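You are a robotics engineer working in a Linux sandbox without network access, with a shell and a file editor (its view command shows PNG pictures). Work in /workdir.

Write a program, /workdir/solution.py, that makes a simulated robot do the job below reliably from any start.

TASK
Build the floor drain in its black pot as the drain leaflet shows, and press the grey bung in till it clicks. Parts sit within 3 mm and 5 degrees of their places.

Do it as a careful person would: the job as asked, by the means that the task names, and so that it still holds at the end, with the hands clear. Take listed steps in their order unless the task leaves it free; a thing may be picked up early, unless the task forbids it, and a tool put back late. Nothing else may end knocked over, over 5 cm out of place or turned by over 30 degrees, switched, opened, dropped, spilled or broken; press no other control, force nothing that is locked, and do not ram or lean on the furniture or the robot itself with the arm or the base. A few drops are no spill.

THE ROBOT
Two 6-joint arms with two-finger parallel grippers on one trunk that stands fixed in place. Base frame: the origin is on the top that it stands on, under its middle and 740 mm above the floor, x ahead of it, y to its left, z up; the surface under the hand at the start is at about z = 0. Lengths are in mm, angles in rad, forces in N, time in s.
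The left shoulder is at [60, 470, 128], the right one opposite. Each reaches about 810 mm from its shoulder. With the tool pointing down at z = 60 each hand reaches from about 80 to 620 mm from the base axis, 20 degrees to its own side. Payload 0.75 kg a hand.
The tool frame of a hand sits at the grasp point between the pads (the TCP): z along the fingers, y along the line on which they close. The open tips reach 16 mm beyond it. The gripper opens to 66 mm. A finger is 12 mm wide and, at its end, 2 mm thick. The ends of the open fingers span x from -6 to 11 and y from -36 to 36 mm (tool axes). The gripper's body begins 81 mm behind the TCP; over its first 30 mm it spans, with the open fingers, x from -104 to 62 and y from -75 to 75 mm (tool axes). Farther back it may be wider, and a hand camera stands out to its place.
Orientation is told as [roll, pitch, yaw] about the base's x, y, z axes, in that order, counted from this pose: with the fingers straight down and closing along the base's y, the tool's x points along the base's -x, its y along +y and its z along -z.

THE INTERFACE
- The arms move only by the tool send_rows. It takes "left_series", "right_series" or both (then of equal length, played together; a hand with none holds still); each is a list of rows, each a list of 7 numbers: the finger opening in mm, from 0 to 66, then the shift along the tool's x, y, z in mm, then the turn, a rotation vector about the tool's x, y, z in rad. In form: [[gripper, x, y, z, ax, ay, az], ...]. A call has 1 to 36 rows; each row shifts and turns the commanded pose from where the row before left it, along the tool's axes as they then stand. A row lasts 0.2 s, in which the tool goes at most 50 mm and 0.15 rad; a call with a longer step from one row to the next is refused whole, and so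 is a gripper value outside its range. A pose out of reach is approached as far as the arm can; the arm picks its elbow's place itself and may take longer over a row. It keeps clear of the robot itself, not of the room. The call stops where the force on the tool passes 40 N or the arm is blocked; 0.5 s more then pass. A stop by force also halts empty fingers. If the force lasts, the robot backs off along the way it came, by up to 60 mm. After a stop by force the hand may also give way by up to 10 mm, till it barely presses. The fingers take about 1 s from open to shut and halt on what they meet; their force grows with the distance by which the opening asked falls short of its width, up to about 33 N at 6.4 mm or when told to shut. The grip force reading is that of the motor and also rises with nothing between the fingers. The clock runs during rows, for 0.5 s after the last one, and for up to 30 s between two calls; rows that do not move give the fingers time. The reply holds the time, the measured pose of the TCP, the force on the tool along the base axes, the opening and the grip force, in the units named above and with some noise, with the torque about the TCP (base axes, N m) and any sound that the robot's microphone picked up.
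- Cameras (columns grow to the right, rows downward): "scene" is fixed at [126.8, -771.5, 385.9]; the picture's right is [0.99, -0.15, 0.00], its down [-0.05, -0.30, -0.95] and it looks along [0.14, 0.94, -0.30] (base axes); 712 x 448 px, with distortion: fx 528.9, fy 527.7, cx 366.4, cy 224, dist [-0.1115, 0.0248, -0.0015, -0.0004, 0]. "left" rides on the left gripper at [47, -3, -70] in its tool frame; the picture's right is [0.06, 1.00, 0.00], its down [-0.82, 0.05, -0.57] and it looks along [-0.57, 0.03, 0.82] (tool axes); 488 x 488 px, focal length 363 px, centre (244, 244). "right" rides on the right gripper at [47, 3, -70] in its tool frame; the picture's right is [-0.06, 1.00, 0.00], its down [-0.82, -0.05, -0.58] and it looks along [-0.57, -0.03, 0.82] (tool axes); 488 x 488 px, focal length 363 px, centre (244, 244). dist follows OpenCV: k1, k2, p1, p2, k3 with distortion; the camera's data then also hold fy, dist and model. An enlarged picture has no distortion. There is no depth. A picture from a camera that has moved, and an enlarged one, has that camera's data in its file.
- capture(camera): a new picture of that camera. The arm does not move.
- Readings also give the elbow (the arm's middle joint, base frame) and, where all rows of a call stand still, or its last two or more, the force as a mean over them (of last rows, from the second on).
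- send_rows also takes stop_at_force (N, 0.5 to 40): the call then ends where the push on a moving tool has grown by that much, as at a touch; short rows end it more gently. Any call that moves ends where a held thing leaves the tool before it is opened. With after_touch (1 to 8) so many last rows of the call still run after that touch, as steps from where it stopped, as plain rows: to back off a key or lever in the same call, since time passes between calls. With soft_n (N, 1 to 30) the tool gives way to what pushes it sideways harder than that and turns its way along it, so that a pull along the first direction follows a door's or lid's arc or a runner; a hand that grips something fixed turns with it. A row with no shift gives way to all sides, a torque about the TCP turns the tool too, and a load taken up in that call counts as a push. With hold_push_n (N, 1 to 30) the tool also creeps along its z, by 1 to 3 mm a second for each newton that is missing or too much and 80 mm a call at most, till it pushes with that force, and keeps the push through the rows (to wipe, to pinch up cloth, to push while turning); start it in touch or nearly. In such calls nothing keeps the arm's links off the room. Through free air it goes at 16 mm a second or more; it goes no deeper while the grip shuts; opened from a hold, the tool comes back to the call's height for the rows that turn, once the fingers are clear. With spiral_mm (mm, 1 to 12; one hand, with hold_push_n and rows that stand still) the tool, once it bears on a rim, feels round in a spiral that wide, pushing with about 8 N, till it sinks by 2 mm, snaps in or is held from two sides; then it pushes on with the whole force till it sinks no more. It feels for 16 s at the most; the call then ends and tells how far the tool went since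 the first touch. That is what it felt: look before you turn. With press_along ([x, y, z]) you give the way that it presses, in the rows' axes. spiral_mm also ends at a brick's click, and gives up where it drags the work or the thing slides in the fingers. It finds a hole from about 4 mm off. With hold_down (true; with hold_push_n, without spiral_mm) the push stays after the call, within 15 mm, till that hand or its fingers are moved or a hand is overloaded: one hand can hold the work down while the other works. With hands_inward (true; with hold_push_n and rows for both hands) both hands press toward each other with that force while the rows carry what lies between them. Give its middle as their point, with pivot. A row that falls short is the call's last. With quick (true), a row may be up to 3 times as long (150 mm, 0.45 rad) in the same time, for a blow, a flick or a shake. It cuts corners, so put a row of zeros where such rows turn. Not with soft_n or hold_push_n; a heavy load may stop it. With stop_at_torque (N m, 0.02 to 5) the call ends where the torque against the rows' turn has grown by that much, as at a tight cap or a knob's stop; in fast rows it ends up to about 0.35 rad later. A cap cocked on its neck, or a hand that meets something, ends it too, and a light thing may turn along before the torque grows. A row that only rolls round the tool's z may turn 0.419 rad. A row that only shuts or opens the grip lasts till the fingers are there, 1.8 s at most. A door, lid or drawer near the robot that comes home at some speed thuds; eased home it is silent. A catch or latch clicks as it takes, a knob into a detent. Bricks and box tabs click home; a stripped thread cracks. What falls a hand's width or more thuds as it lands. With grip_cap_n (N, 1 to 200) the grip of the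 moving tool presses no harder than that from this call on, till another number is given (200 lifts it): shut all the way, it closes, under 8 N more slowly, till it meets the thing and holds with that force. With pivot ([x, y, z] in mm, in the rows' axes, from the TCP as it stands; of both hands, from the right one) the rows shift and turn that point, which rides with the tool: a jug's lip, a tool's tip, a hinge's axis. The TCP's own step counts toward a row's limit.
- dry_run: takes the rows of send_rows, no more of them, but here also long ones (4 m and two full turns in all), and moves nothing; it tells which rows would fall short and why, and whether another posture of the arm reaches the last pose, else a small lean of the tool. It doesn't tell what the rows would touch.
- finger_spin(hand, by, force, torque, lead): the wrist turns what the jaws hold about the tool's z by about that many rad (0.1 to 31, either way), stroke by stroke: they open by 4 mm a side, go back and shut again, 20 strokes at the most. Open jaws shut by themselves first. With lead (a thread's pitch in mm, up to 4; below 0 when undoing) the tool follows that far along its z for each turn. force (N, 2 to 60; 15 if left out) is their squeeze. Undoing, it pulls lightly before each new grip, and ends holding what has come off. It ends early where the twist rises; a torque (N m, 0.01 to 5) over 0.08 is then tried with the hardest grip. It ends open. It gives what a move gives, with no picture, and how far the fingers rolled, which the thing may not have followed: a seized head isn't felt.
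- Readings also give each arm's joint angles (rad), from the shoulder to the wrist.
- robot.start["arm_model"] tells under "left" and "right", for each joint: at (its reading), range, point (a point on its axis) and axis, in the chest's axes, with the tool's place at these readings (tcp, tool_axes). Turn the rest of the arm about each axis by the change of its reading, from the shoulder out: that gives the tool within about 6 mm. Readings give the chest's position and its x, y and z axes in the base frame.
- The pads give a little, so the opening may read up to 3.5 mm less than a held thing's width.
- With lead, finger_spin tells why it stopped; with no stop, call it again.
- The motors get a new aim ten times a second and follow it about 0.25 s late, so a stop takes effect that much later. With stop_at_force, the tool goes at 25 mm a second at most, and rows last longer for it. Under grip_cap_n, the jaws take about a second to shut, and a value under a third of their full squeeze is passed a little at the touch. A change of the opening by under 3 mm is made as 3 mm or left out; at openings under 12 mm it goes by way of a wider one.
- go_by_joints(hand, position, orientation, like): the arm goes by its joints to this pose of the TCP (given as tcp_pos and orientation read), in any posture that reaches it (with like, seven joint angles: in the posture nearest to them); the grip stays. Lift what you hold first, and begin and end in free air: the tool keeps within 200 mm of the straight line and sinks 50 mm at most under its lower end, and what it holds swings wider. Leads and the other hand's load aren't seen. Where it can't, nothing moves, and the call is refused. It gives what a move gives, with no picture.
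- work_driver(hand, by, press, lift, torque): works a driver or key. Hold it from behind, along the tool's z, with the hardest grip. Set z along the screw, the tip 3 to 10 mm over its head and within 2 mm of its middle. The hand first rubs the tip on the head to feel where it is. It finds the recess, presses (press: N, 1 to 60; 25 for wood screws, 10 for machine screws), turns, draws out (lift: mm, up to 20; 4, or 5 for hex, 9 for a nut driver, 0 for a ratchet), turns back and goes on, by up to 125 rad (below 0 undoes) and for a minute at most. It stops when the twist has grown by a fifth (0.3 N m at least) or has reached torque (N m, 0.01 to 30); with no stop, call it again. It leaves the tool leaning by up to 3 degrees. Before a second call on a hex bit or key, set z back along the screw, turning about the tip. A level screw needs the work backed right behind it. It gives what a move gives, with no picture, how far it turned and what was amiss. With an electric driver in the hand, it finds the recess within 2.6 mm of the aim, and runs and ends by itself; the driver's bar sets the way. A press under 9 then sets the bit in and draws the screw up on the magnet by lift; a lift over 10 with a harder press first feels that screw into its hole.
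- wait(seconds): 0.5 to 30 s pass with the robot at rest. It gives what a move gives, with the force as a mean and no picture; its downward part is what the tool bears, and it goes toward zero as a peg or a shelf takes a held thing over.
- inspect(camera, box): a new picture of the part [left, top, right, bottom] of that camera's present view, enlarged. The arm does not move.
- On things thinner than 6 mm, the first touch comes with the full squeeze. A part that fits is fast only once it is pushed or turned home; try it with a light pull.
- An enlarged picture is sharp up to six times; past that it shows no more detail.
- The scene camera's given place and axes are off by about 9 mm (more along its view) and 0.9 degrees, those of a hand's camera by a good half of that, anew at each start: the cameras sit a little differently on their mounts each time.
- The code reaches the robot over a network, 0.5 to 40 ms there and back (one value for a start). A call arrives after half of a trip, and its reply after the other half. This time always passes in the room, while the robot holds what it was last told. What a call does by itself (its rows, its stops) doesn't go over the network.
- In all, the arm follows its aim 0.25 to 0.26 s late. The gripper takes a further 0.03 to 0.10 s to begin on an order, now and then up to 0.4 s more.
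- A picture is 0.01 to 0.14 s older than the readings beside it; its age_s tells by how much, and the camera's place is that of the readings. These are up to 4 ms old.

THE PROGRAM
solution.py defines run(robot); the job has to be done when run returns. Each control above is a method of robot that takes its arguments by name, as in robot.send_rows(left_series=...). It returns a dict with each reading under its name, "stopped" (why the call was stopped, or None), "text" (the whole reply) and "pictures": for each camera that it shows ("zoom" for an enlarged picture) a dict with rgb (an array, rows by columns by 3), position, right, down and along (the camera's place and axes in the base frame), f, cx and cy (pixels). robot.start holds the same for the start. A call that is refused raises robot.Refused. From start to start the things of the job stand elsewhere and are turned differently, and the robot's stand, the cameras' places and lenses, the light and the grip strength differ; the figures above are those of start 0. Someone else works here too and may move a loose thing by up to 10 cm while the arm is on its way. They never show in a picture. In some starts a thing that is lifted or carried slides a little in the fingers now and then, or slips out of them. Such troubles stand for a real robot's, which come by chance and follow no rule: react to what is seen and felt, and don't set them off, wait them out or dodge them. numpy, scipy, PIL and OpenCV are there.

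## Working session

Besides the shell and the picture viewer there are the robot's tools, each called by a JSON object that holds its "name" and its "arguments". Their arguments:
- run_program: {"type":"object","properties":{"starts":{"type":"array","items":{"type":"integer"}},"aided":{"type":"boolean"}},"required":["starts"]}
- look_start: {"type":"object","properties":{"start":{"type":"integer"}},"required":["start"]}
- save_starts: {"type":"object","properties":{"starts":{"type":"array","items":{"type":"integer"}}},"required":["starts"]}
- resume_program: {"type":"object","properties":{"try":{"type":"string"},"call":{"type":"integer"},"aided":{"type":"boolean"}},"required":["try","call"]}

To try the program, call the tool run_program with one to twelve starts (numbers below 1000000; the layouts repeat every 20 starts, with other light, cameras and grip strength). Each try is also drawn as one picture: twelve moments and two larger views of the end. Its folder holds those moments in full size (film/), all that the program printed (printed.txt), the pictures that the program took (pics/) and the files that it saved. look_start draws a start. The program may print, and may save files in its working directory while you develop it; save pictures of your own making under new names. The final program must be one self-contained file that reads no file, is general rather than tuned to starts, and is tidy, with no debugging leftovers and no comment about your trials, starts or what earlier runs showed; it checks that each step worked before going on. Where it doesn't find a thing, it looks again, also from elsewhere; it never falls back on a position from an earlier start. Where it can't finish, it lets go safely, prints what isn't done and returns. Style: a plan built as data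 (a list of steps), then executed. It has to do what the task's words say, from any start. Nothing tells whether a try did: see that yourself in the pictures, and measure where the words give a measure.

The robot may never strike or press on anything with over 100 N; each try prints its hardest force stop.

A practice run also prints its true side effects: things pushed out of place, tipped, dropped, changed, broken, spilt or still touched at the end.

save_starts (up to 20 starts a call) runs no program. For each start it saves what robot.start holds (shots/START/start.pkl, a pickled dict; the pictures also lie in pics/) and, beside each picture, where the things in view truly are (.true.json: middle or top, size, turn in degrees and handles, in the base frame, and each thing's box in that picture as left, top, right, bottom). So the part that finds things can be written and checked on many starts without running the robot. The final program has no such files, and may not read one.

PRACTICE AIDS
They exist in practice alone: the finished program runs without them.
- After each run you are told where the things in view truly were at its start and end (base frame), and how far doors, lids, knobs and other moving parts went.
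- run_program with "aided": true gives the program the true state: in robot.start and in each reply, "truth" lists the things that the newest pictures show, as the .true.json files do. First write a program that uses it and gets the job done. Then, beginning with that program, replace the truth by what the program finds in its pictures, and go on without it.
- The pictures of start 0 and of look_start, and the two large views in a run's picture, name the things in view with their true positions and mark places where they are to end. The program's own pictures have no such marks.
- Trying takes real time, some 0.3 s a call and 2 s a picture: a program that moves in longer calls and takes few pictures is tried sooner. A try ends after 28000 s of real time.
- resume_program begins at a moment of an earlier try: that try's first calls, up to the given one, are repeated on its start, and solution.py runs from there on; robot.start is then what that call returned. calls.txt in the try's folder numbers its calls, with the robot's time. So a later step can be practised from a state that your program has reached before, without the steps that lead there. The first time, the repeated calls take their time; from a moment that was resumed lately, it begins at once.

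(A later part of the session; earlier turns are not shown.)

```bash
cd /workdir; cat src/c_arm.py src/d_plan.py
```

```text
# ---------------------------------------------------------------- the arms

JOINTS = (0, 1, 3, 4, 5, 6)  # the readings hold seven angles, of which one is a filler
MARGINS = np.array([0.1, 0.1, 0.35, 0.1, 0.08, 0.3])  # kept from the ends of each joint's range
STIFFNESS = np.array([270, 270, 380, 200, 200, 200])  # N m per rad
ERROR_SPREAD = [0.03, 0.015, 0.015, 0.05, 0.05, 0.05, 3.5, 3.5, 7, 0.008, 0.008, 0.008]  # of Arm.errors
CAMERA_SLANT = 0.61
OPEN = 66.0


class Trouble(Exception):
    """Something has not gone as planned."""


class Chain:
    """An arm's kinematics as the robot describes them."""

    def __init__(self, model, chest):
        self.zero = np.array(model["at"])[list(JOINTS)]
        self.limits = np.array(model["range"])[list(JOINTS)]
        self.axes = unit(np.array(model["axis"])[list(JOINTS)]) @ chest[:3, :3].T
        self.points = apply(chest, np.array(model["point"])[list(JOINTS)])
        self.tool = chest @ pose(model["tcp"], Rotation.from_matrix(np.array(model["tool_axes"]).T).as_matrix())

    def forward(self, angles):
        """The tool's pose and the twist that each joint gives it."""
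        moved, axes, points = np.eye(4), [], []
        for axis, point, angle in zip(self.axes, self.points, angles - self.zero):
            axes.append(moved[:3, :3] @ axis)
            points.append(apply(moved, point))
            rotation = turn(axis * angle)
            moved = moved @ pose(point - rotation @ point, rotation)
        tool = moved @ self.tool
        return tool, np.c_[np.cross(axes, tool[:3, 3] - points), axes].T

    def solve(self, goal, angles):
        """The joint angles for the pose, and whether they reach it."""
        for _ in range(20):
            tool, slopes = self.forward(angles)
            miss = gap(tool, goal)
            if length(miss[:3]) < 0.01 and length(miss[3:]) < 5e-5:
                return angles, True
            step = np.linalg.lstsq(slopes, miss, rcond=None)[0]
            angles = angles + step / max(1, np.abs(step).max() / 0.3)
        return angles, False

    def room(self, angles):
        return float(np.min([angles - self.limits[:, 0] - MARGINS, self.limits[:, 1] - angles - MARGINS]))


def finger_edges(opening):
    edges = (((7.2, -0.1, 16), (-0.5, -0.1, 16), 1.0), ((-2.1, 0.05, 14.3), (-21.9, 5.6, -40), 2.9),
             ((8.6, 2.1, 15.1), (13.0, 11.8, -7.2), 1.5))
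    lines = [line(*((np.array([a, b]) + (0, opening / 2, 0)) * (1, side, 1)), spacing)
             for side in (-1, 1) for a, b, spacing in edges]
    return Shape(lines, [Solid(0, 33, 0, 0.1)])


FINGER = np.array([(8.4, -0.1, 16), (-1.5, -0.1, 16), (8.4, 1.7, 16), (-1.5, 1.7, 16), (-22, 5.6, -40),
                   (20.5, 6, -45), (20.5, 28.5, -45), (-22, 28.5, -40)])
KNUCKLE = np.array([(x, y, z) for x in (-30, 31) for y in (2, 60) for z in (-51, -62)])


class Arm:
    """One arm with its camera. `hand` is the true pose of the fingers, as far as it is known."""

    def __init__(self, robot, side):
        self.robot, self.side = robot, side
        start = robot.start
        self.chain = Chain(start["arm_model"][side], pose(start["chest position"], np.array(start["chest axes"]).T))
        self.shoulder = self.chain.points[1]
        self.sounds = ""
        self.read(start)
        self.aim, self.anchored = self.angles, False  # the commanded pose in joint angles; is it known exactly?
        self.bias = np.zeros(6)  # what load and wear add to each joint's lead
        self.opening = OPEN
        self.mount = inverse(self.chain.forward(self.angles)[0]) @ camera_pose(start["pictures"][side])
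        self.errors = np.zeros(12)  # joint offsets, then the twist of the camera on its mount
        self.fingers = inverse(self.mount)  # the hand's pose in the camera's frame
        self.finger_fits = []

    # ------------------------------------------------ where it is

    def read(self, reply):
        self.reply = reply
        axes = Rotation.from_euler("xyz", reply[self.side + "_orientation"]).as_matrix() @ DOWN
        joints = np.array(reply[self.side + "_joint angles"])[list(JOINTS)]
        self.angles = self.chain.solve(pose(reply[self.side + "_tcp_pos"], axes), joints)[0]
        self.width = reply[self.side + "_gripper_width"]
        self.sounds += str(reply.get("heard", ""))

    def call(self, control, **arguments):
        """Runs a control that moves the arm, and raises Trouble if it is refused, stopped or falls short."""
        try:
            self.read(control(**arguments))
            problem = self.reply["stopped"] or ("hand out of reach" in self.reply["text"] and "the arm fell short")
        except self.robot.Refused as refusal:
            problem = f"a move was refused ({refusal})"
        if problem:
            self.aim, self.anchored = self.angles + self.dead_band(self.angles)[0], False
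            raise Trouble(problem)

    def camera_at(self, angles, errors=None):
        errors = self.errors if errors is None else errors
        return self.chain.forward(angles + errors[:6])[0] @ self.mount @ nudged(np.eye(4), errors[6:])

    def hand_at(self, angles):
        return self.camera_at(angles) @ self.fingers

    @property
    def hand(self):
        return self.hand_at(self.angles)

    def solve(self, hand, near=None):
        """The joint angles that bring the hand there, and how far they keep from their limits."""
        tool = hand @ inverse(self.mount @ nudged(np.eye(4), self.errors[6:]) @ self.fingers)
        if near is None:
            swing = self.azimuth(hand[:3, 3])
            roll = wrap(heading(hand[:3, :3] @ DOWN) - swing)
            near = np.array([swing, 0.4, 1.2, 0, 1.5, roll])
            near[[0, 5]] *= np.sign(self.chain.axes[[0, 5], 2])
        angles, reached = self.chain.solve(tool, near + self.errors[:6])
        angles = angles - self.errors[:6]
        return angles, self.chain.room(angles) if reached else -1.0

    def azimuth(self, point):
        return float(np.arctan2(point[1] - self.shoulder[1], point[0] - self.shoulder[0]))

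    # ------------------------------------------------ seeing

    def look(self):
        reply = self.robot.capture(camera=self.side)
        self.sounds += str(reply.get("heard", ""))
        picture = reply["pictures"][self.side]
        view = View(picture)
        view.angles = self.chain.solve(camera_pose(picture) @ inverse(self.mount), self.angles)[0]
        if self.opening == OPEN and len(self.finger_fits) < 5:
            self.find_fingers(view)
        view.camera = self.camera_at(view.angles)
        for solid in (FINGER, KNUCKLE):
            for side in (-1, 1):
                view.block(apply(self.fingers, (solid + (0, self.width / 2, 0)) * (1, side, 1)))
        return view

    def find_fingers(self, view):
        fit = view.track(finger_edges(OPEN), inverse(self.mount), 13, (6, 0.006))
        if fit.score > 0.7:
            self.finger_fits.append(gap(inverse(self.mount), fit.place))
            self.fingers = nudged(inverse(self.mount), np.median(self.finger_fits, axis=0))

    def gaze(self, point, distance, slant, azimuth, up=0.0):
        """The hand's pose that sees the point `slant` off the vertical and `up` above the picture's middle."""
        axes = hand_axes(azimuth, slant + up - CAMERA_SLANT)
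        camera = pose(axes=axes) @ inverse(self.fingers)
        return pose(point - distance * camera[:3, :3] @ (0, -np.sin(up), np.cos(up)) - camera[:3, 3], axes)

    # ------------------------------------------------ moving

    def dead_band(self, angles):
        """Friction lets a joint rest anywhere near its aim: the middle and half width of that lead."""
        lever = abs(self.chain.forward(angles)[1][2, 1]) / 500
        return (self.bias + np.array([0, -23.5 * lever, -6.5, 0, 1.5, 0]) / 1000,
                np.array([2.8, 8 + 12 * lever, 8, 3, 5, 4]) / 1000)

    def rows(self, aims):
        poses = [self.chain.forward(aim)[0] for aim in [self.aim, *aims]]
        steps = [inverse(a) @ b for a, b in zip(poses, poses[1:])]
        return [[self.opening, *step[:3, 3].tolist(), *turn_of(step).tolist()] for step in steps]

    def send(self, aims, rest=0, **options):
        """Plays one row for each aim, then `rest` rows that stand still."""
        rows = self.rows(aims) + [[self.opening, 0, 0, 0, 0, 0, 0]] * rest
        for first in range(0, len(rows), 36):
            self.call(self.robot.send_rows, **{self.side + "_series": rows[first:first + 36]}, **options)
        self.aim = aims[-1] if len(aims) else self.aim

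    def ramp(self, aim, count, **options):
        self.send(np.linspace(self.aim, aim, count + 1)[1:], rest=1, **options)

    def anchor(self):
        """Names the commanded pose outright, since a stop leaves it only roughly known. For free air."""
        if self.anchored:
            return
        self.aim, self.anchored = self.angles + self.dead_band(self.angles)[0], True
        tool = self.chain.forward(self.aim)[0]
        self.call(self.robot.go_by_joints, hand=self.side, position=tool[:3, 3].tolist(),
                  orientation=Rotation.from_matrix(tool[:3, :3] @ DOWN).as_euler("xyz").tolist(),
                  like=self.reply[self.side + "_joint angles"])

    def path(self, first, goal, count):
        """Joint angles along a straight line from `first` to the pose, closer together near its ends."""
        start, last = self.hand_at(first), self.solve(goal)[0]
        path = [first]
        for share in np.linspace(0, 1, count + 1)[1:]:
            share -= 0.3 * np.sin(2 * np.pi * share) / (2 * np.pi)
            near = first + share * (last - first)
            spot = start[:3, 3] + share * (goal - start)[:3, 3]
            path.append(self.solve(pose(spot, self.hand_at(near)[:3, :3]), near)[0])
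        return path

    def can_follow(self, goals):
        """Asks the robot whether the arm would get through these poses, clear of the robot's own body."""
        path = [self.angles]
        for goal in goals:
            path += self.path(path[-1], goal, 6)[1:]
        rows = self.rows([angles + self.dead_band(angles)[0] for angles in path[1:]])
        try:
            return "fall short" not in self.robot.dry_run(**{self.side + "_series": rows})["text"]
        except self.robot.Refused:
            return False

    def move(self, goal, pace=25.0, learn=True, **options):
        """Goes straight to the pose, `pace` mm a row, with each joint aimed across its dead band."""
        count = max(length((goal - self.hand)[:3, 3]) / pace, np.abs(self.solve(goal)[0] - self.angles).max() / 0.07)
        path, aims = self.path(self.angles, goal, int(1.3 * count) + 2), []
        for before, angles in zip(path, path[1:]):
            middle, band = self.dead_band(angles)
            aims.append(angles + middle + band * np.clip((angles - before) / 0.001, -1, 1))
        self.send(aims, rest=1, **options)
        if self.anchored and learn:
            driven = np.abs(path[-1] - path[-2]) > 0.002
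            self.bias += np.where(driven, 0.5, 0.1) * (path[-1] - self.angles)

    def wrist_steps(self, point, shift, yaw=0.0):
        """The turns of the wrist's joints that shift `point` of the hand sideways."""
        tool, slopes = self.chain.forward(self.angles + self.errors[:6])
        slopes[:3] += np.cross(slopes[3:].T, apply(self.hand, point) - tool[:3, 3]).T
        return np.r_[0, 0, 0, np.linalg.solve(slopes[[0, 1, 5], 3:], np.r_[shift, yaw])]

    def settle(self, goal, point, sideways=0.7, upward=1.8):
        """Creeps in till `point` of the hand is where the goal has it. The wrist does the finest part."""
        for _ in range(7):
            hand = self.hand
            miss = gap(shifted(hand, hand[:3, :3] @ point), shifted(goal, goal[:3, :3] @ point))
            rough = length(miss[:2]) > 2.5 or abs(miss[2]) > upward or length(miss[3:5]) > 0.02
            if not rough and length(miss[:2]) < sideways and abs(miss[5]) < 0.005:
                break
            if rough:
                steps = self.solve(goal, self.angles)[0] - self.angles
            else:
                steps = self.wrist_steps(point, miss[:2], miss[5])
            steps[np.abs(steps) < 0.0015] = 0
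            middle, band = self.dead_band(self.angles)
            lead, edge = self.aim - self.angles, middle + 0.7 * np.sign(steps) * band
            lead = np.where((edge - lead) * steps > 0, edge, lead)
            self.send([self.angles + lead + 0.7 * steps], rest=1)

    def sink(self, depth):
        """Lowers the hand by the shoulder alone: so it hardly strays, even where it is held up."""
        middle, band = self.dead_band(self.angles)
        lever = self.chain.forward(self.angles)[1][2, 1]
        aim = self.aim.copy()
        aim[1] = self.angles[1] + middle[1] - band[1] * np.sign(lever) - depth / lever
        self.ramp(aim, 6)

    def rub(self, point, shift, radii):
        """Shifts `point` of the hand sideways and takes it round a level circle or spiral, by the wrist."""
        band, middle = self.dead_band(self.angles)[1], self.aim + self.wrist_steps(point, shift)
        steps = [self.wrist_steps(point, radius * np.array([np.cos(i * np.pi / 5), np.sin(i * np.pi / 5)]))
                 for i, radius in enumerate(radii)]
        leads = [band * np.clip((b - a) / 0.001, -1, 1) for a, b in zip([0 * band] + steps, steps)]
        self.send([middle + step + lead for step, lead in zip(steps, leads)] + [middle], rest=1)

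    def push(self, force):
        """Presses straight down with about this force, and with none to the sides."""
        slopes = self.chain.forward(self.angles)[1]
        self.ramp(self.angles + self.dead_band(self.angles)[0] - force * slopes[2] / 1000 / STIFFNESS, 4)

    def set_fingers(self, opening, force=200):
        self.opening = float(opening)
        self.send([], rest=4, grip_cap_n=force)


def camera_pose(picture):
    axes = np.array([picture["right"], picture["down"], picture["along"]]).T
    return pose(picture["position"], Rotation.from_matrix(axes).as_matrix())


def hand_axes(azimuth, lean=0.0):
    """Fingers down, the camera looking toward `azimuth`, the tips leaning that way by `lean`."""
    return turn(UP * azimuth) @ turn((0, -lean, 0)) @ DOWN


# ---------------------------------------------------------------- the plan

@dataclass(frozen=True)
class Step:
    """One part to fit. Heights are those of its foot, except `tips`."""
    part: str
    base: str  # the part that it is lined up with
    seat: float  # above the base's foot, when home
    entry: float  # above the seat, where it can first touch
    tips: float  # height of the fingertips on the part
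    width: float  # between the fingers
    play: float  # how much wider they open
    squeeze: float = 200
    wall: float = 0.0  # how far from its axis the pinched wall is; 0 if it is held across its axis
    release: float = 0.0  # above the seat, where the fingers can go no deeper
    snaps: bool = False

    def fills(self, opening):
        return max(self.width - 4.5, 1.0) < opening < self.width + 3


PLAN = [
    Step("cup", "pot", seat=5.0, entry=3.0, tips=33, width=48, play=8, squeeze=24),
    Step("collar", "pot", seat=44.0, entry=16.0, tips=5.5, width=4.1, play=12, wall=51.5, release=11.5),
    Step("frame", "pot", seat=45.6, entry=14.4, tips=22, width=2.9, play=12, wall=60.5),
    Step("tube", "frame", seat=-27.6, entry=6.0, tips=51.5, width=55, play=11),
    Step("basket", "tube", seat=39.0, entry=20.0, tips=7, width=9, play=10, squeeze=24),
    Step("grate", "frame", seat=31.8, entry=4.2, tips=6.5, width=48, play=12),
    Step("bung", "grate", seat=6.0, entry=10.0, tips=15, width=16, play=12, snaps=True),
]
ATTEMPTS = 7

# For each part a ring on its upper side (radius, z), and the bounds of what View.surface finds there.
SURFACES = {
    "pot": ((45.7, 60), (0, -0.3, -0.2, 0), (135, 0.4, 0.19, 1)),
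    "cup": ((22.7, 45), (20, -3, -0.3, 0), (256, -0.3, 0.3, 1)),
    "collar": ((52.2, 16), (0, -0.4, -0.3, 0), (115, 0.45, 0.3, 1)),
    "frame": ((45, 18.4), (35, -0.3, -0.2, 0), (256, 0.4, 0.17, 1)),
    "tube": ((35, 49), (105, -0.3, -0.2, 0), (256, 0.4, 0.17, 1)),
    "basket": ((22.2, 14), (20, 0.4, -0.4, 0), (256, 4, 0.28, 1)),
    "grate": ((26.5, 4), (25, -0.3, -0.2, 0), (256, 0.4, 0.19, 1)),
    "bung": ((16, 13), (25, -0.28, -0.2, 0), (200, 0.3, 0.14, 0.11)),
}
BOARD = 10.0  # height of the board's top
TIPS = np.array([3.3, 0.0, 16.0])  # midway between the fingertips, in the hand's frame
PARKING = (230, 380, 250)  # for the left hand; the right one mirrors these
LOOKOUTS = [(260, 20), (150, 190), (380, 200), (230, 340), (130, 50), (400, 70), (400, 340), (90, 300)]
# Views of the pot that calibrate an arm: distance, slant, and turn from the line to the shoulder.
STATIONS = [(260, 0.6, 0), (260, 0.7, -0.5), (210, 0.6, -0.9), (200, 0.85, -0.3), (210, 0.45, 0), (200, 0.85, 0.4),
            (210, 0.6, 0.9)]
SWINGS = (0, 0.5, -0.5, 1.0, -1.0)  # turns of a view, tried in this order till the arm gets there
LEANS = (0, 0.15, 0.3, 0.45, -0.3, 0.6, -0.45, -0.6)  # of the hand on a part, likewise
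BIG = ["frame", "grate", "tube"]  # looked for first, since their rings could pass for smaller parts
TILTS = {"cup": 0.38, "collar": 0.18}  # how far these may lean where they lie over the board's edge
TRUNK = join([ring(50, z) for z in (60, 150, 300, 450)])[0]
BODY = np.array([(x, y, -81) for x in (-104, -50, 0, 62) for y in (-75, 0, 75)]
                + [(x, y, -58) for x in (35, 80) for y in (-25, 25)])  # the gripper's body and its camera
```

```bash
cd /workdir; cat src/e_job.py
```

```text
# ---------------------------------------------------------------- the job

class Job:
    def __init__(self, robot):
        self.arms = [Arm(robot, side) for side in ("left", "right")]
        self.places = {}  # each part's pose, as last seen
        self.built = ["pot"]
        self.sightings = []  # (arm, joint angles, the pot's pose in the camera's frame, whether its outlet showed)
        self.active = None  # the arm at work
        self.held = None  # the pose of the part in its hand
        self.taken_from = None
        self.clicked = False

    # ------------------------------------------------ getting about

    def use(self, arm):
        """Parks the other arm, so that this one has the room."""
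        if self.active not in (None, arm):
            self.park(self.active)
        self.active = arm

    def park(self, arm):
        spot = np.array(PARKING) * (1, np.sign(arm.shoulder[1]), 1)
        self.travel(arm, pose(spot, hand_axes(arm.azimuth(spot))))

    def ceiling(self, names=None):
        return max([BOARD + 60] + [SHAPES[name].heights(place).max() for name, place in self.others(None, names)])

    def route(self, arm, goal, load=None):
        """Up, across and down, so that the fingertips and the part that they hold clear all the others."""
        def lowest(hand):
            return SHAPES[load].heights(hand @ self.held).min() if load else apply(hand, TIPS)[2]

        return [shifted(p, UP * max(0, self.ceiling() + 16 - lowest(p))) for p in (arm.hand, goal)] + [goal]

    def travel(self, arm, goal, load=None):
        up, across, down = self.route(arm, goal, load)
        pace = 18 if load else 28
        if up[2, 3] > arm.hand[2, 3] + 3:
            arm.move(up, 0.6 * pace)
        arm.anchor()
        arm.move(across, pace)
        if across[2, 3] > down[2, 3] + 1:
            arm.move(down, pace)

    def gets_to(self, arm, goal):
        """Is the way to the pose open to the arm, with a little to spare toward the trunk?"""
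        if arm.solve(goal)[1] <= 0:
            return False
        self.use(arm)
        return arm.can_follow(self.route(arm, goal) + [shifted(goal, -12 * unit(goal[:3, 3] * (1, 1, 0)))])

    def view_of(self, arm, point, distance, slant, azimuth, up=0.0, swings=(0,)):
        """Looks at the point from as near to that slant and azimuth as the arm gets, or returns None."""
        for swing in swings:
            for extra in (0, 0.12, 0.24, 0.36, 0.48):
                goal = arm.gaze(point, distance, slant + extra, azimuth + swing, up)
                if self.gets_to(arm, goal):
                    self.travel(arm, goal)
                    return arm.look()
        return None

    # ------------------------------------------------ finding things

    def track(self, view, name, guess, reach, slack, cover=(), **options):
        """Like View.track, with poses in the base frame and `cover` as (name, pose) pairs."""
        back = inverse(view.camera)
        fit = view.track(SHAPES[name], back @ guess, reach, slack,
                         [(SHAPES[other], back @ place) for other, place in cover], **options)
        fit.place = view.camera @ fit.place
        return fit

    def others(self, name, names=None):
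        return [(other, place) for other, place in self.places.items()
                if other != name and (names is None or other in names)]

    def believable(self, view, name, fit, score=0.54, share=0.55):
        """Do the edges and the surface agree, and is this share of the part in sight?"""
        shape, seen = SHAPES[name], inverse(view.camera) @ fit.place
        spots, low, high = SURFACES[name]
        surface = view.surface(apply(seen, ring(*spots)[0]))
        enough = fit.count > share * len(shape.edges_from(inverse(seen)[:3, 3])[0])
        return fit.score > score and enough and np.all((low <= surface) & (surface < high))

    def candidates(self, view, name, tiles, attitudes, heights, step):
        """The likeliest poses of the part, in any of these attitudes, on tiles that are 15 steps wide."""
        shape, back = SHAPES[name], inverse(view.camera)
        grid = step * np.arange(-7, 8)
        shifts = np.stack(np.meshgrid(grid, grid, heights), -1).reshape(-1, 3)
        found = []
        for attitude in attitudes:
            rise = -shape.heights(attitude).min()
            for x, y in tiles:
                start = shifted(attitude, (x, y, rise))
                points = apply(back @ shifted(start, UP * np.mean(heights)), shape.points[::10])
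                middle = points.mean(0)
                if middle[2] > 100 and length(middle) < 620 and view.shows(view.project(points)).mean() > 0.4:
                    scores = view.sweep(shape, back @ start, shifts @ back[:3, :3].T,
                                        0.6 * step * view.focal / middle[2], most=120)
                    found.append((scores.max(), shifted(start, shifts[scores.argmax()])))
        scores, spots = np.array([f[0] for f in found]), np.array([f[1][:3, 3] for f in found])
        return [found[index][1] for index in peaks_of(scores, spots, 25, 7)] if found else []

    def search(self, view, name, heights=(BOARD,)):
        """Looks all over the picture for the part, standing by itself."""
        shape = SHAPES[name]
        tiles = [(x, y) for x in range(10, 600, 60) for y in range(-450, 480, 60)]
        for guess in self.candidates(view, name, tiles, shape.turned(0.1), heights, 4.0):
            if all(length((guess - place)[:2, 3]) > 0.6 * (shape.radius + SHAPES[other].radius)
                   for other, place in self.others(name, self.built + BIG)):
                fit = self.track(view, name, guess, 12, (10, 0.12), tilted=TILTS.get(name, 0))
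                if self.believable(view, name, fit, score=0.5) and -25 < fit.place[2, 3] < 45:
                    return fit.place
        return None

    def search_fallen(self, view, name, around):
        """Looks near that point for the part, leaning or toppled, on the board or on the drain."""
        shape = SHAPES[name]
        tiles = [around[:2] + (x, y) for x in (-80, 0, 80) for y in (-80, 0, 80)]
        attitudes = [tip @ turning for angle in np.arange(0, 1.3, 0.22) for turning in shape.turned(0.27)
                     for tip in shape.tipped(angle, 1 + int(24 * np.sin(angle)))]
        heights = np.linspace(BOARD, self.ceiling(self.built), 3)
        fits = [self.track(view, name, guess, 12, (15, 0.3), self.others(name, self.built),
                           turns=(-0.1, 0, 0.1) if shape.period else (0,), tilted=0.12)
                for guess in self.candidates(view, name, tiles, attitudes, heights, 5.5)]
        fits = [fit for fit in fits if self.believable(view, name, fit)]
        return max(fits, key=merit).place if fits else None

    def lookouts(self, arms, count=None):
        for arm in arms:
            for x, y in LOOKOUTS[:count]:
                point = np.array([x, y * np.sign(arm.shoulder[1]), BOARD])
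                view = self.view_of(arm, point, 360, 0.35, arm.azimuth(point))
                if view:
                    yield view

    def survey(self, arms, names, count=None):
        """Goes from lookout to lookout till all these parts are found."""
        for view in self.lookouts(arms, count):
            for name in names:
                if name not in self.places:
                    self.confirm(name, self.search(view, name))
            if all(name in self.places for name in names):
                break

    def confirm(self, name, place):
        """A closer look from elsewhere tells a part from its picture on the leaflet. Notes it if it is one."""
        if place is None:
            return False
        middle = apply(place, UP * SHAPES[name].height / 2)
        view = self.view_of(self.active, middle, 260, 0.4, self.active.azimuth(middle), 0.1, (0.4, -0.4))
        if view:
            fit = self.track(view, name, place, 14, (10, 0.12), self.others(name), tilted=TILTS.get(name, 0) / 2)
            if self.believable(view, name, fit):
                self.places[name] = fit.place
        return name in self.places

    # ------------------------------------------------ calibration

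    def calibrate(self, arm):
        for view in self.lookouts([arm]):
            pot = self.search(view, "pot", BOARD + np.arange(-24, 25, 12))
            if pot is not None:
                break
        else:
            raise Trouble("the pot was not found")
        self.places.setdefault("pot", pot)
        self.add_sighting(arm, view, pot)
        missed = []
        for distance, slant, swing in STATIONS:
            middle = self.places["pot"][:3, 3] + 30 * UP
            view = self.view_of(arm, middle, distance, slant, arm.azimuth(middle) + swing)
            if view and not self.sight_pot(arm, view, 0.62):
                missed.append(view)
        for view in missed:
            self.sight_pot(arm, view, 0.54)
        outlets = [outlet for seer, _, _, outlet in self.sightings if seer is arm]
        if len(outlets) < 4 or not any(outlets):
            raise Trouble("the pot was seen too badly to calibrate the arm")

    def sight_pot(self, arm, view, score):
        view.camera = arm.camera_at(view.angles)
        fit = self.track(view, "pot", self.places["pot"], 16, (15, 0.08))
        if fit.score > score:
            self.add_sighting(arm, view, fit.place)
        return fit.score > score

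    def add_sighting(self, arm, view, pot):
        """Solves anew for both arms' errors and the pot's place and direction, so that all sightings agree."""
        turned = [inverse(view.camera) @ pot @ spin(angle) for angle in np.arange(0, 2 * np.pi, 0.015)]
        scores = [view.sweep(POT_OUTLET, place, np.zeros((1, 3)), 1.75)[0] for place in turned]
        self.sightings.append((arm, view.angles, turned[int(np.argmax(scores))], max(scores) > 0.4))
        spread = np.r_[ERROR_SPREAD, ERROR_SPREAD, 50, 50, 2, 5, 5]
        first = np.r_[self.arms[0].errors, self.arms[1].errors, 0, 0, 0, self.places["pot"][:2, 0]]
        origin = np.r_[self.places["pot"][:2, 3], BOARD]

        def misses(values):
            out = [values / spread]
            for seer, angles, place, outlet in self.sightings:
                seen = seer.camera_at(angles, values[:24].reshape(2, 12)[self.arms.index(seer)]) @ place
                out += [(apply(seen, 40 * UP) - 40 * UP - origin - values[24:27]) / 0.5, seen[:2, 2] / 0.004,
                        outlet * (seen[:2, 0] - values[27:]) / 0.012]
            return np.concatenate(out)

        values = least_squares(misses, first, loss="soft_l1", f_scale=2, x_scale=spread, max_nfev=30).x
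        self.arms[0].errors, self.arms[1].errors = values[:12], values[12:24]
        self.places["pot"] = pose(origin + values[24:27]) @ spin(np.arctan2(values[28], values[27]))

    def prepare(self):
        for arm in self.arms:
            self.park(arm)
        for arm in reversed(self.arms):
            self.calibrate(arm)
        with suppress(Trouble):  # what is not found now is looked for again when its turn comes
            self.survey(self.arms, BIG + [step.part for step in PLAN if step.part not in BIG], 4)

    # ------------------------------------------------ choosing how to hold a part

    def grip(self, step, side, lean):
        """The hand's pose in the part's frame."""
        axes = hand_axes(0, lean)
        return pose(np.array([0, side * step.wall, step.tips + 5 * abs(np.sin(lean))]) - axes @ TIPS, axes)

    def turnings(self, name):
        """The turns about its axis that make no difference to the part."""
        return [spin(angle) for angle in np.arange(0, 2 * np.pi - 0.01, SHAPES[name].period or np.pi / 9)]

    def clearance(self, hand, opening, name):
        """How near the hand comes to other things, sideways, when it comes down there."""
        fingers = [(FINGER[3] + share * (corner - FINGER[3]) + (0, opening / 2, 0)) * (1, side, 1)
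                   for corner in FINGER[4:] for share in (0, 0.3, 0.6, 1) for side in (-1, 1)]
        ours = apply(hand, np.vstack([fingers, BODY]))
        theirs = np.vstack([TRUNK] + [apply(place, SHAPES[other].points[::2]) for other, place in self.others(name)])
        apart = np.linalg.norm(ours[:, None, :2] - theirs[None, :, :2], axis=2)
        return apart[ours[:, None, 2] < theirs[None, :, 2] + 5].min(initial=99)

    def posture_cost(self, step, arm, hand):
        """Grows with the wrist's roll and near the joints' limits, there and at the height of the carry."""
        above = shifted(hand, UP * (self.ceiling() + 18 + step.tips - apply(hand, TIPS)[2]))
        (angles, room), (_, room_above) = arm.solve(hand), arm.solve(above)
        return 0.3 * angles[5] ** 2 + 4 * max(0, 0.3 - room_above) if min(room, room_above) > 0 else np.inf

    def best_seat(self, step, arm, grip):
        """Of the ways to turn the part in its seat, the easiest for the arm: (cost, pose)."""
        seats = [self.seat(step) @ turning for turning in self.turnings(step.part)]
        costs = [self.posture_cost(step, arm, seat @ grip) for seat in seats]
        return min(costs), seats[int(np.argmin(costs))]

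    def options(self, step, arm, grip):
        """The ways to take the part with this arm and grip: (cost, arm, the hand's pose in the part's frame)."""
        seat_cost = self.best_seat(step, arm, grip)[0]
        for turning in self.turnings(step.part) if seat_cost < np.inf else []:
            hand = levelled(self.places[step.part]) @ turning @ grip
            slant = np.pi - tilt(hand)
            cost = self.posture_cost(step, arm, hand) if slant < 0.7 else np.inf
            if cost < np.inf and apply(hand, BODY)[:, 2].min() > BOARD + 10:
                crowding = max(0, 15 - self.clearance(hand, step.width + step.play, step.part))
                yield seat_cost + cost + crowding / 3 + 3 * slant ** 2 - hand[2, 3] / 50, arm, turning @ grip

    def choose(self, step):
        """The arm and the grip that serve best both to take the part and to fit it."""
        for lean in LEANS:
            options = [option for arm in self.arms for side in ((-1, 1) if step.wall else (0,))
                       for option in self.options(step, arm, self.grip(step, side, lean))]
            for _, arm, grip in sorted(options, key=lambda option: option[0]):
                hand = levelled(self.places[step.part]) @ grip
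                if self.gets_to(arm, shifted(hand, -35 * hand[:3, 2])) and self.gets_to(arm, hand):
                    return arm, grip
        del self.places[step.part]
        raise Trouble("it is out of reach")

    def seat(self, step):
        return shifted(upright(self.places[step.base]), UP * step.seat)

    # ------------------------------------------------ taking a part

    def find_again(self, step, around):
        """Looks for a part that has been moved or has fallen: near that point, in its seat, then everywhere."""
        name, point, views = step.part, np.r_[around[:2], BOARD + 20], []
        for swing in (0, 0.6, -0.6):
            views.append(self.view_of(self.active, point, 300, 0.35, self.active.azimuth(point) + swing))
            if views[-1] and self.confirm(name, self.search(views[-1], name)):
                return
        if any(view and self.confirm(name, self.search_fallen(view, name, around)) for view in views):
            return
        view, fit = self.look_at_seat(step, shifted(self.seat(step), UP * step.entry / 2), 16, 0.25)
        if self.believable(view, name, fit, share=0.2):
            self.places[name] = fit.place
            return
        self.survey(self.arms, [name])
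        if name not in self.places:
            raise Trouble("it is nowhere to be seen")

    def pick(self, step, arm, grip):
        """Takes the part, after one look from the side and one from just above it."""
        name, shape, place = step.part, SHAPES[step.part], self.places[step.part]
        azimuth = heading((place @ grip)[:3, :3] @ DOWN)
        view = self.view_of(arm, apply(place, UP * shape.height / 2), 210, 0.4, azimuth, 0.2, SWINGS)
        fit = view and self.track(view, name, place, 16, (10, 0.1), self.others(name), tilted=TILTS.get(name, 0) / 2)
        if not view or not self.believable(view, name, fit, share=0.2):
            del self.places[name]
            raise Trouble("it is no longer where it was seen")
        self.places[name] = place = fit.place
        hand, above = levelled(place) @ grip, place[:3, 2] * (shape.height - step.tips + 6)
        self.travel(arm, shifted(hand, above + 16 * place[:3, 2]))
        del self.places[name]
        fit = self.track(arm.look(), name, place, 5, (1.5, 0.02), self.others(name))
        if fit.score < 0.3:
            raise Trouble("it is no longer where it was seen")
        hand = shifted(hand, apply(fit.place, UP * step.tips) - apply(place, UP * step.tips))
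        arm.set_fingers(step.width + step.play)
        arm.settle(shifted(hand, above), TIPS, 1.0, 2.5)
        arm.move(hand, 4, stop_at_force=14)
        arm.settle(hand, TIPS, 1.4, 1.2)
        arm.set_fingers(0, step.squeeze)
        self.check_grip(step, arm)
        self.taken_from = hand @ inverse(grip)
        self.held = inverse(arm.hand) @ self.taken_from
        arm.move(shifted(arm.hand, UP * 45), 8)

    def check_grip(self, step, arm):
        if not step.fills(arm.width):
            raise Trouble("it is not in the fingers")

    def look_in_hand(self, step, arm):
        """Follows the part as it slides in the fingers. One that is held by its wall is mostly out of sight."""
        self.check_grip(step, arm)
        view = arm.look()
        hand = view.camera @ arm.fingers
        fit = self.track(view, step.part, hand @ self.held, 6, (2.5, 0.01) if step.wall else (3, 0.06))
        if fit.score < 0.5:
            rival = self.track(view, step.part, hand @ self.held, 12, (6, 0.15), tilted=0.25)
            fit = rival if rival.score > max(fit.score + 0.2, 0.55) else fit
        if fit.score > 0.33:
            self.held = inverse(hand) @ fit.place
        return view

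    # ------------------------------------------------ fitting it

    def place(self, step, arm):
        self.look_in_hand(step, arm)
        seat = self.best_seat(step, arm, inverse(self.held))[1]
        self.travel(arm, shifted(seat, UP * (step.entry + 14)) @ inverse(self.held), step.part)
        view, before = self.look_in_hand(step, arm), self.seat(step)
        self.look_again(view, step.base, [(step.part, view.camera @ arm.fingers @ self.held)])
        seat = self.seat(step) @ inverse(before) @ seat
        arm.sounds = ""
        self.insert(step, arm, seat)
        if step.snaps:
            self.press(arm)
        arm.push(8)  # takes the sideways strain off the hand, so that it doesn't jump when it lets go
        if not step.wall:
            self.centre(step, arm)
        self.release(step, arm, seat)

    def look_again(self, view, name, cover=()):
        """Follows the small shifts of a part that has been fitted, if enough of it is in sight."""
        old, top = self.places[name], UP * SHAPES[name].height
        fit = self.track(view, name, old, 4, (1.5, 0.002), self.others(name, self.built) + list(cover))
        shift = apply(fit.place, top) - apply(old, top)
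        if fit.score > 0.5 and fit.count > 150 and abs(shift[2]) < 2:
            self.places[name] = upright(fit.place if name == "frame" else old)
            self.places[name][:3, 3] = old[:3, 3] + shift

    def has_entered(self, step, place, seat):
        """Is all of the part's foot below the rim of its opening?"""
        highest = place[2, 3] + SHAPES[step.part].radius * np.sin(tilt(place))
        return highest - seat[2, 3] < max(step.entry - 1.5, 2.2)

    def insert(self, step, arm, seat):
        """Tries the opening at the seat and then beside it, toward where the part has dipped in."""
        aside = np.zeros(3)
        for angle in 2.4 * np.arange(5):
            place = self.try_opening(step, arm, shifted(seat, aside))
            if self.has_entered(step, place, seat):
                break
            dip = SHAPES[step.part].radius * place[:3, 2] * (1, 1, 0)
            if step.wall or length(dip) < 0.6:
                aside = 1.8 * np.array([np.cos(angle), np.sin(angle), 0])
            else:
                aside = (place - seat)[:3, 3] * (1, 1, 0) + 1.3 * unit(dip)
        else:
            raise Trouble("it does not go in")
        rest = place[2, 3] - seat[2, 3] - step.release
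        if rest > 2 and not step.snaps:
            arm.move(shifted(upright(place), -UP * (rest + 1)) @ inverse(self.held), 3, learn=False)

    def try_opening(self, step, arm, seat):
        """Rests the part lightly on its opening and rubs it round in small circles. Returns its pose."""
        hover = shifted(seat, UP * (step.entry + 3)) @ inverse(self.held)
        if (arm.hand @ self.held)[2, 3] < seat[2, 3] + step.entry + 5:
            arm.move(shifted(arm.hand, UP * 14), 5, learn=False)
        arm.move(hover, 4)
        arm.settle(hover, self.held[:3, 3])
        arm.sink((arm.hand @ self.held)[2, 3] - seat[2, 3] - step.entry + 5)
        for radius in (1.5, 2.2, 3.0, None):
            self.look_in_hand(step, arm)
            place = arm.hand @ self.held
            if radius is None or self.has_entered(step, place, seat):
                return place
            arm.rub(self.held[:3, 3], 0.7 * (seat - place)[:2, 3], [radius] * 12)

    def press(self, arm):
        """Presses harder and harder till it clicks, and once more so that it lies flat."""
        with suppress(Trouble):
            for force in range(14, 56, 5):
                arm.push(force)
                if "snap" in arm.sounds:
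                    arm.push(force)
                if "snap" in arm.sounds or arm.reply[arm.side + "_wrist_force"][2] > 33:
                    break
        self.clicked = "snap" in arm.sounds

    def centre(self, step, arm):
        """Spirals the seated part in to the pot's axis, so that the play of the seats doesn't add up."""
        for _ in range(3):
            self.look_in_hand(step, arm)
            miss = (self.places["pot"] - arm.hand @ self.held)[:2, 3]
            if length(miss) < 0.8:
                break
            arm.rub(self.held[:3, 3], miss, np.linspace(1.6, 0.2, 15))

    def release(self, step, arm, place=None):
        """Opens the fingers a little, and all the way once they are above everything."""
        self.held = None
        arm.set_fingers(step.width + step.play)
        if place is not None:
            self.places[step.part] = place
        arm.move(shifted(arm.hand, UP * max(10, self.ceiling() + 20 - apply(arm.hand, TIPS)[2])), 8, learn=False)
        arm.set_fingers(OPEN)

    def look_at_seat(self, step, guess, reach, tilted=0.0):
        middle = apply(guess, UP * SHAPES[step.part].height / 2)
        for arm in [self.active] + self.arms:
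            view = self.view_of(arm, middle, 180, 0.45, arm.azimuth(middle), 0.15, SWINGS)
            if view:
                return view, self.track(view, step.part, guess, reach, (6, 0.06 + tilted / 2),
                                        self.others(step.part, self.built), tilted=tilted)
        raise Trouble("the camera can't get to its seat")

    def check(self, step):
        """Looks at the part in its seat, and raises Trouble unless it is home."""
        view, fit = self.look_at_seat(step, self.places[step.part], 8)
        if fit.score < 0.5:
            del self.places[step.part]
            raise Trouble("it is not to be seen in its seat")
        self.places[step.part] = fit.place
        if step.part in ("tube", "basket"):
            self.look_again(view, "frame", [(step.part, fit.place)])
        if not self.is_home(step):
            raise Trouble("it is not home")

    def is_home(self, step):
        shape, place, seat = SHAPES[step.part], self.places[step.part], self.seat(step)
        miss = (place - seat)[:3, 3]
        level = 2 * shape.radius * np.sin(tilt(place)) < np.clip(0.55 * step.entry, 1.8, 3)
        square = not shape.period or abs(wrap(heading(place) - heading(seat), shape.period)) < 0.05
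        low = -4.5 < miss[2] < 2.4 or step.snaps and self.clicked
        return level and square and low and length(miss[:2]) < 3.5

    def let_go(self, step):
        """After a mishap: sets down what is still held where it was taken from, and gets the hand clear."""
        arm, place = self.active, None
        if arm.opening == OPEN:
            return
        arm.send([], rest=4)
        if self.held is not None and step.fills(arm.width):
            place, hand = self.taken_from, self.taken_from @ inverse(self.held)
            self.travel(arm, shifted(hand, 12 * UP), step.part)
            arm.settle(shifted(hand, 6 * UP), TIPS, 1.0, 2.5)
            arm.move(hand, 3, learn=False)
        self.release(step, arm, place)

    def fit(self, step):
        """Brings the part home, starting anew from wherever a mishap leaves it."""
        around = self.places.get(step.part, self.places["pot"])[:3, 3]
        for _ in range(ATTEMPTS):
            try:
                self.let_go(step)
                if step.part not in self.places:
                    self.find_again(step, around)
                around = self.places[step.part][:3, 3]
                if not self.is_home(step):
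                    arm, grip = self.choose(step)
                    self.pick(step, arm, grip)
                    self.place(step, arm)
                    around = self.places[step.part][:3, 3]
                self.check(step)
                self.built.append(step.part)
                return
            except Trouble as trouble:
                print(f"The {step.part}: {trouble}.")
                if self.held is not None:
                    around = (self.active.hand @ self.held)[:3, 3]
        self.let_go(step)
        raise Trouble(f"the {step.part} could not be fitted")


def run(robot):
    job = Job(robot)
    try:
        job.prepare()
        for step in PLAN:
            job.fit(step)
    except Trouble as trouble:
        print(f"Giving up: {trouble}.")
    try:
        job.use(None)
    except Trouble as trouble:
        print(f"The arm could not be parked: {trouble}.")
    missing = [step.part for step in PLAN if step.part not in job.built]
    print("Not fitted: " + ", ".join(missing) if missing else "The drain is built and its bung has clicked in.")
```

```bash
cd /workdir; cat dev/x_dev.py dev/y_drop.py dev/f1.py dev/k1.py dev/lg.sh; ls runs | tail -40
```

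```text
# ---- development only
import pickle,time,traceback,sys,os
np.set_printoptions(linewidth=200,suppress=True,precision=1)
RESUME=None
LOOSE=None
_LOG=open('dev.txt','w');_N=[0];_T={};_CLOCK=[0];_SHOTS=[];_T0=time.time()
_NAMES={'drain pot':'pot','trap cup':'cup','rubber collar':'collar','square frame':'frame','dip tube':'tube','hair basket':'basket','steel grate':'grate','hose bung':'bung'}
D6=np.array([1,1,1,57.3,57.3,57.3])
def L(*a): _print('[%d %.0fs]'%(_N[0],_CLOCK[0]),*a,file=_LOG,flush=True)
_print=print
def print(*a): L('PRINT',*a);_print(*a)
def _truth(n):
    t=_T.get(n);return '' if t is None else 'T%s f%s y%s t%s'%([int(c) for c in t['centre']],t['foot_top_z'][0],t['yaw'],t['tilt'])
_track=Job.track
def track(self,view,name,guess,reach,slack,cover=(),**o):
    f=_track(self,view,name,guess,reach,slack,cover,**o)
    who=sys._getframe(1).f_code.co_name
    if who not in('search','sight_pot','<listcomp>','search_fallen'):
        L('  see',who,name,'%.2f n%d'%(f.score,f.count),'at',f.place[:3,3],'tilt %.1f yaw %.1f'%(57.3*tilt(f.place),57.3*wrap(heading(f.place),np.pi/2)),'moved',gap(guess,f.place)*D6,_truth(name))
        _SHOTS.append(dict(n=_N[0],who=who,name=name,pic=view.pic,free=np.packbits(view.free),camera=view.camera,guess=guess,reach=reach,slack=slack,cover=cover,o=o,place=f.place,score=f.score,truth=_T.get(name)))
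    elif who=='sight_pot': L('  pot %.2f'%f.score)
    elif f.score>0.5: L('  cand',name,'%.2f n%d'%(f.score,f.count),f.place[:3,3],self.believable(view,name,f,0.5),view.surface(apply(inverse(view.camera)@f.place,ring(*SURFACES[name][0])[0]))*[1,10,10,100],_truth(name))
    return f
Job.track=track
_vi=View.__init__
def vi(self,p): _vi(self,p);self.pic=p
View.__init__=vi
_settle=Arm.settle
def settle(self,goal,point,*a,**k):
    n=_N[0];r=_settle(self,goal,point,*a,**k);h=self.hand
    L('  settle',_N[0]-n,gap(shifted(h,h[:3,:3]@point),shifted(goal,goal[:3,:3]@point))*D6);return r
Arm.settle=settle
_move=Arm.move
def move(self,goal,*a,**k):
    r=_move(self,goal,*a,**k);e=gap(goal,self.hand)*D6
    if k or length(e[:3])>6: L('  move',self.side,goal[:3,3],e,'F',self.reply[self.side+'_wrist_force'])
    return r
Arm.move=move
def _logged(name):
    f=getattr(Arm,name)
    def g(self,*a,**k):
        h=self.hand
        try: return f(self,*a,**k)
        finally: L('  '+name,(np.round(a[1],1),a[2][0]) if name=='rub' else np.round(a[-1],1) if name!='set_fingers' else a,'w',self.width,'moved',gap(h,self.hand)*D6,'F',self.reply[self.side+'_wrist_force'])
    setattr(Arm,name,g)
for _n in('set_fingers','sink','rub','push'): _logged(_n)
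_he=Job.has_entered
def he(self,step,place,seat):
    r=_he(self,step,place,seat)
    if sys._getframe(1).f_code.co_name!='insert': L('  entered',r,'entry',step.entry,gap(seat,place)*D6)
    return r
Job.has_entered=he
_send=Arm.send;_LEADS=[]
def send(self,aims,*a,**k):
    q=self.angles;r=_send(self,aims,*a,**k);m,b=self.dead_band(self.angles);who=sys._getframe(1).f_code.co_name
    if who=='ramp': who=sys._getframe(2).f_code.co_name
    _SHOTS.append(dict(n=_N[0],who='lead',name=who,side=self.side,q=self.angles,dq=self.angles-q,last=(aims[-1]-aims[-2]) if len(aims)>1 else None,lead=self.aim-self.angles,middle=m,band=b,bias=self.bias.copy(),anchored=self.anchored,width=self.width if self.opening==0 else 0,F=self.reply[self.side+'_wrist_force']))
    return r
Arm.send=send
_cf=Arm.can_follow
def cf(self,goals):
    r=_cf(self,goals)
    if not r: L('  blocked',self.side,goals[-1][:3,3])
    return r
Arm.can_follow=cf
_ch=Job.choose
def ch(self,step):
    r=_ch(self,step);L('STEP',step.part,r[0].side,'lean %.2f'%(np.pi-tilt(r[1])));return r
Job.choose=ch
_fit=Job.fit
def fit_(self,step):
    if step.part in self.built: return
    st=dict(start={k:v for k,v in _START[0].items() if k!='truth'},n=_N[0],places=self.places,built=self.built,active=self.arms.index(self.active),
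      extra={k:v for k,v in self.__dict__.items() if k not in('arms','places','built','active','sightings')},
      arms=[{k:v for k,v in a.__dict__.items() if k not in('robot','chain')} for a in self.arms])
    pickle.dump(st,open('ck_%s.pkl'%step.part,'wb'));L('CHECKPOINT',step.part,'real %.0f'%(time.time()-_T0))
    try: _fit(self,step)
    finally: pickle.dump(_SHOTS,open('shots.pkl','wb'))
Job.fit=fit_
_prep=Job.prepare
def prep(self):
    if not RESUME: return _prep(self)
    st=_CK[0];self.places,self.built,self.active=st['places'],st['built'],self.arms[st['active']];self.__dict__.update(st['extra']);_N[0]=st['n']
    for a,d in zip(self.arms,st['arms']):
        a.__dict__.update(d)
        if LOOSE: a.read(_NOW[0]);a.aim=a.angles+a.dead_band(a.angles)[0];a.anchored=False
    if LOOSE: self.places.pop(RESUME[1]);self.active=self.arms[LOOSE=='right']
Job.prepare=prep
_ih=Job.is_home
def ih(self,step):
    r=_ih(self,step);m=(self.places[step.part]-self.seat(step))[:3,3]
    if length(m[:2])<30: L('  HOME',step.part,r,m,'tilt %.1f yaw %.1f'%(57.3*tilt(self.places[step.part]),57.3*wrap(heading(self.places[step.part])-heading(self.seat(step)),np.pi/2)))
    return r
Job.is_home=ih
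_NOW=[None];_run=run;_START=[None];_CK=[None]
def run(robot):
    _NOW[0]=robot.start
    if RESUME: _CK[0]=pickle.load(open('/workdir/runs/%s/ck_%s.pkl'%RESUME,'rb'));robot.start=_CK[0]['start']
    _START[0]=robot.start
    for name in('send_rows','capture','go_by_joints','wait','inspect','dry_run'):
        def wrapped(_f=getattr(robot,name),_name=name,**k):
            r=_f(**k);_N[0]+=1;_CLOCK[0]=r.get('clock',_CLOCK[0])
            for t in r.get('truth') or []:
                if t['name'] in _NAMES: _T[_NAMES[t['name']]]=t
            if _name not in('capture','dry_run'):
                extra=[l for l in r['text'].split('\n') if not l.startswith(('left_','right_','chest','clock')) and 'joints allow' not in l]
                keys={k:v for k,v in r.items() if not k.startswith(('left_','right_','chest','clock','text','truth','pictures','stopped')) and 'joints allow' not in k}
                if extra or keys: L('  text',' | '.join(extra)[:330],keys or '')
            return r
        setattr(robot,name,wrapped)
    try: _run(robot)
    except Exception: L(traceback.format_exc());_print(traceback.format_exc()[-300:])
    L('real %.0f s'%(time.time()-_T0));pickle.dump(_SHOTS,open('shots.pkl','wb'))

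# ---- development only: the fingers let a part go on its way, to practise the recovery
DROPS=['frame','tube','grate']
_travel=Job.travel;_dropped=set()
def travel(self,arm,goal,load=None):
    if load in DROPS and load not in _dropped and sys._getframe(1).f_code.co_name=='place':
        _dropped.add(load);rng=np.random.default_rng(int(abs(_START[0]['left_tcp_pos'][0]*1000+_START[0]['left_wrist_force'][0]*10))+len(_dropped)+int(time.time()))
        up,across,down=self.route(arm,goal,load);arm.move(up,11)
        a,b=(up@self.held)[:3,3],(across@self.held)[:3,3];far=length((a-b)[:2]);left=rng.uniform(5,min(far,115));f=1-left/far
        q=arm.solve(up)[0]*(1-f)+arm.solve(across)[0]*f
        arm.move(pose(a+f*(b-a),(arm.hand_at(q)@self.held)[:3,:3])@inverse(self.held),18)
        step=[s for s in PLAN if s.part==load][0];arm.set_fingers(step.width+step.play);arm.width=0 if step.width>10 else 15;arm.send([],rest=5)
        arm.look();L('DROP',load,'%.0f mm before the axis'%left,_truth(load))
        raise Trouble('dropped on purpose')
    return _travel(self,arm,goal,load)
Job.travel=travel
_lg=Job.let_go
def lg(self,step):
    if self.held is not None and self.active.opening>0 and self.active.opening!=OPEN: self.release(step,self.active)
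    return _lg(self,step)
Job.let_go=lg
from util import *
from PIL import Image
class R: pass
def load(f):
    j=json.load(open(f[:-3]+'json'));j['rgb']=np.array(Image.open(f).convert('RGB'));return j
def job_of(d,part):
    st=pickle.load(open(d+'/ck_%s.pkl'%part,'rb'));r=R();r.start=st['start'];job=Job(r)
    for a,dd in zip(job.arms,st['arms']): a.__dict__.update(dd)
    job.places=st['places'];job.built=st['built'];job.places.pop(part,None);return job
def view_of(job,f):
    arm=job.arms['right' in f];p=load(f);v=View(p)
    v.angles=arm.chain.solve(camera_pose(p)@inverse(arm.mount),arm.solve(camera_pose(p)@arm.fingers)[0])[0];v.camera=arm.camera_at(v.angles)
    for solid in (FINGER, KNUCKLE):
        for side in (-1, 1): v.block(apply(arm.fingers, (solid + (0, 33, 0)) * (1, side, 1)))
    return v
if __name__=='__main__':
    d='/workdir/runs/021_start29';job=job_of(d,'frame');print(job.arms[0].chain.limits.T)
    fs=[f for f in sorted(glob.glob(d+'/pics/*.png')) if 225<int(os.path.basename(f)[:3])<262];print([f[-13:] for f in fs])
    sheet([load(f)['rgb'] for f in fs[:6]],'/workdir/v/a.jpg',cols=3)
from f1 import *
ims=[]
for d,side in(('023_start32','right'),('021_start26','right'),('021_start26','left'),('021_start21','right')):
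    d='/workdir/runs/'+d;job=job_of(d,'cup');arm=job.arms[side=='right'];fs=[f for f in sorted(glob.glob(d+'/pics/*%s.png'%side))][1:9]
    print(d[-11:],side);M=inverse(arm.mount);modes=[]
    for f in fs:
        v=View(load(f));fit=v.track(finger_edges(OPEN),M,13,(6,0.006));g=gap(M,fit.place)[:3];print('  %.2f n%d'%(fit.score,fit.count),g,end='')
        if all(length(g-m[0])>2 for m in modes): modes.append((g,fit.place))
    print()
    for g,pl in modes:
        print('   mode',g,np.array([View(load(f)).refine(finger_edges(OPEN),pl,M,(6,0.006),windows=(2,2)).score for f in fs]))
        if len(ims)<4:
            v=View(load(fs[2]));ims.append(overlay(v,[(finger_edges(OPEN),pl)],1.6,.5)[200:620])
sheet(ims,'/workdir/v/a.jpg',cols=2)
#!/bin/sh
# lg.sh RUN FROM [lines] [extra filter]
awk "/CHECKPOINT $2/{f=1} f" /workdir/runs/$1/dev.txt | grep -v " n0 at\|${4:-zzzz}" | sed -E 's/ +/ /g; s/\[ /[/g; s/ \]/]/g; s/-0\. /0 /g; s/\. / /g; s/\.\]/]/g; s/^\[([0-9]+) [0-9]+s\]/\1/; s/look_in_hand/hand/; s/set_fingers/fing/' | cut -c1-160 | head -${3:-40}
016_start12
016_start13
016_start3
016_start4
016_start5
016_start6
016_start9
017_start14
017_start15
017_start16
017_start17
017_start18
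017_start19
017_start27
017_start28
017_start30
017_start31
018_start30
019_start14
019_start17
019_start19
019_start28
019_start30
019_start43
020_start17
021_start20
021_start21
021_start22
021_start23
021_start24
021_start25
021_start26
021_start29
022_start29
023_start32
023_start33
023_start34
023_start35
023_start36
023_start37
```

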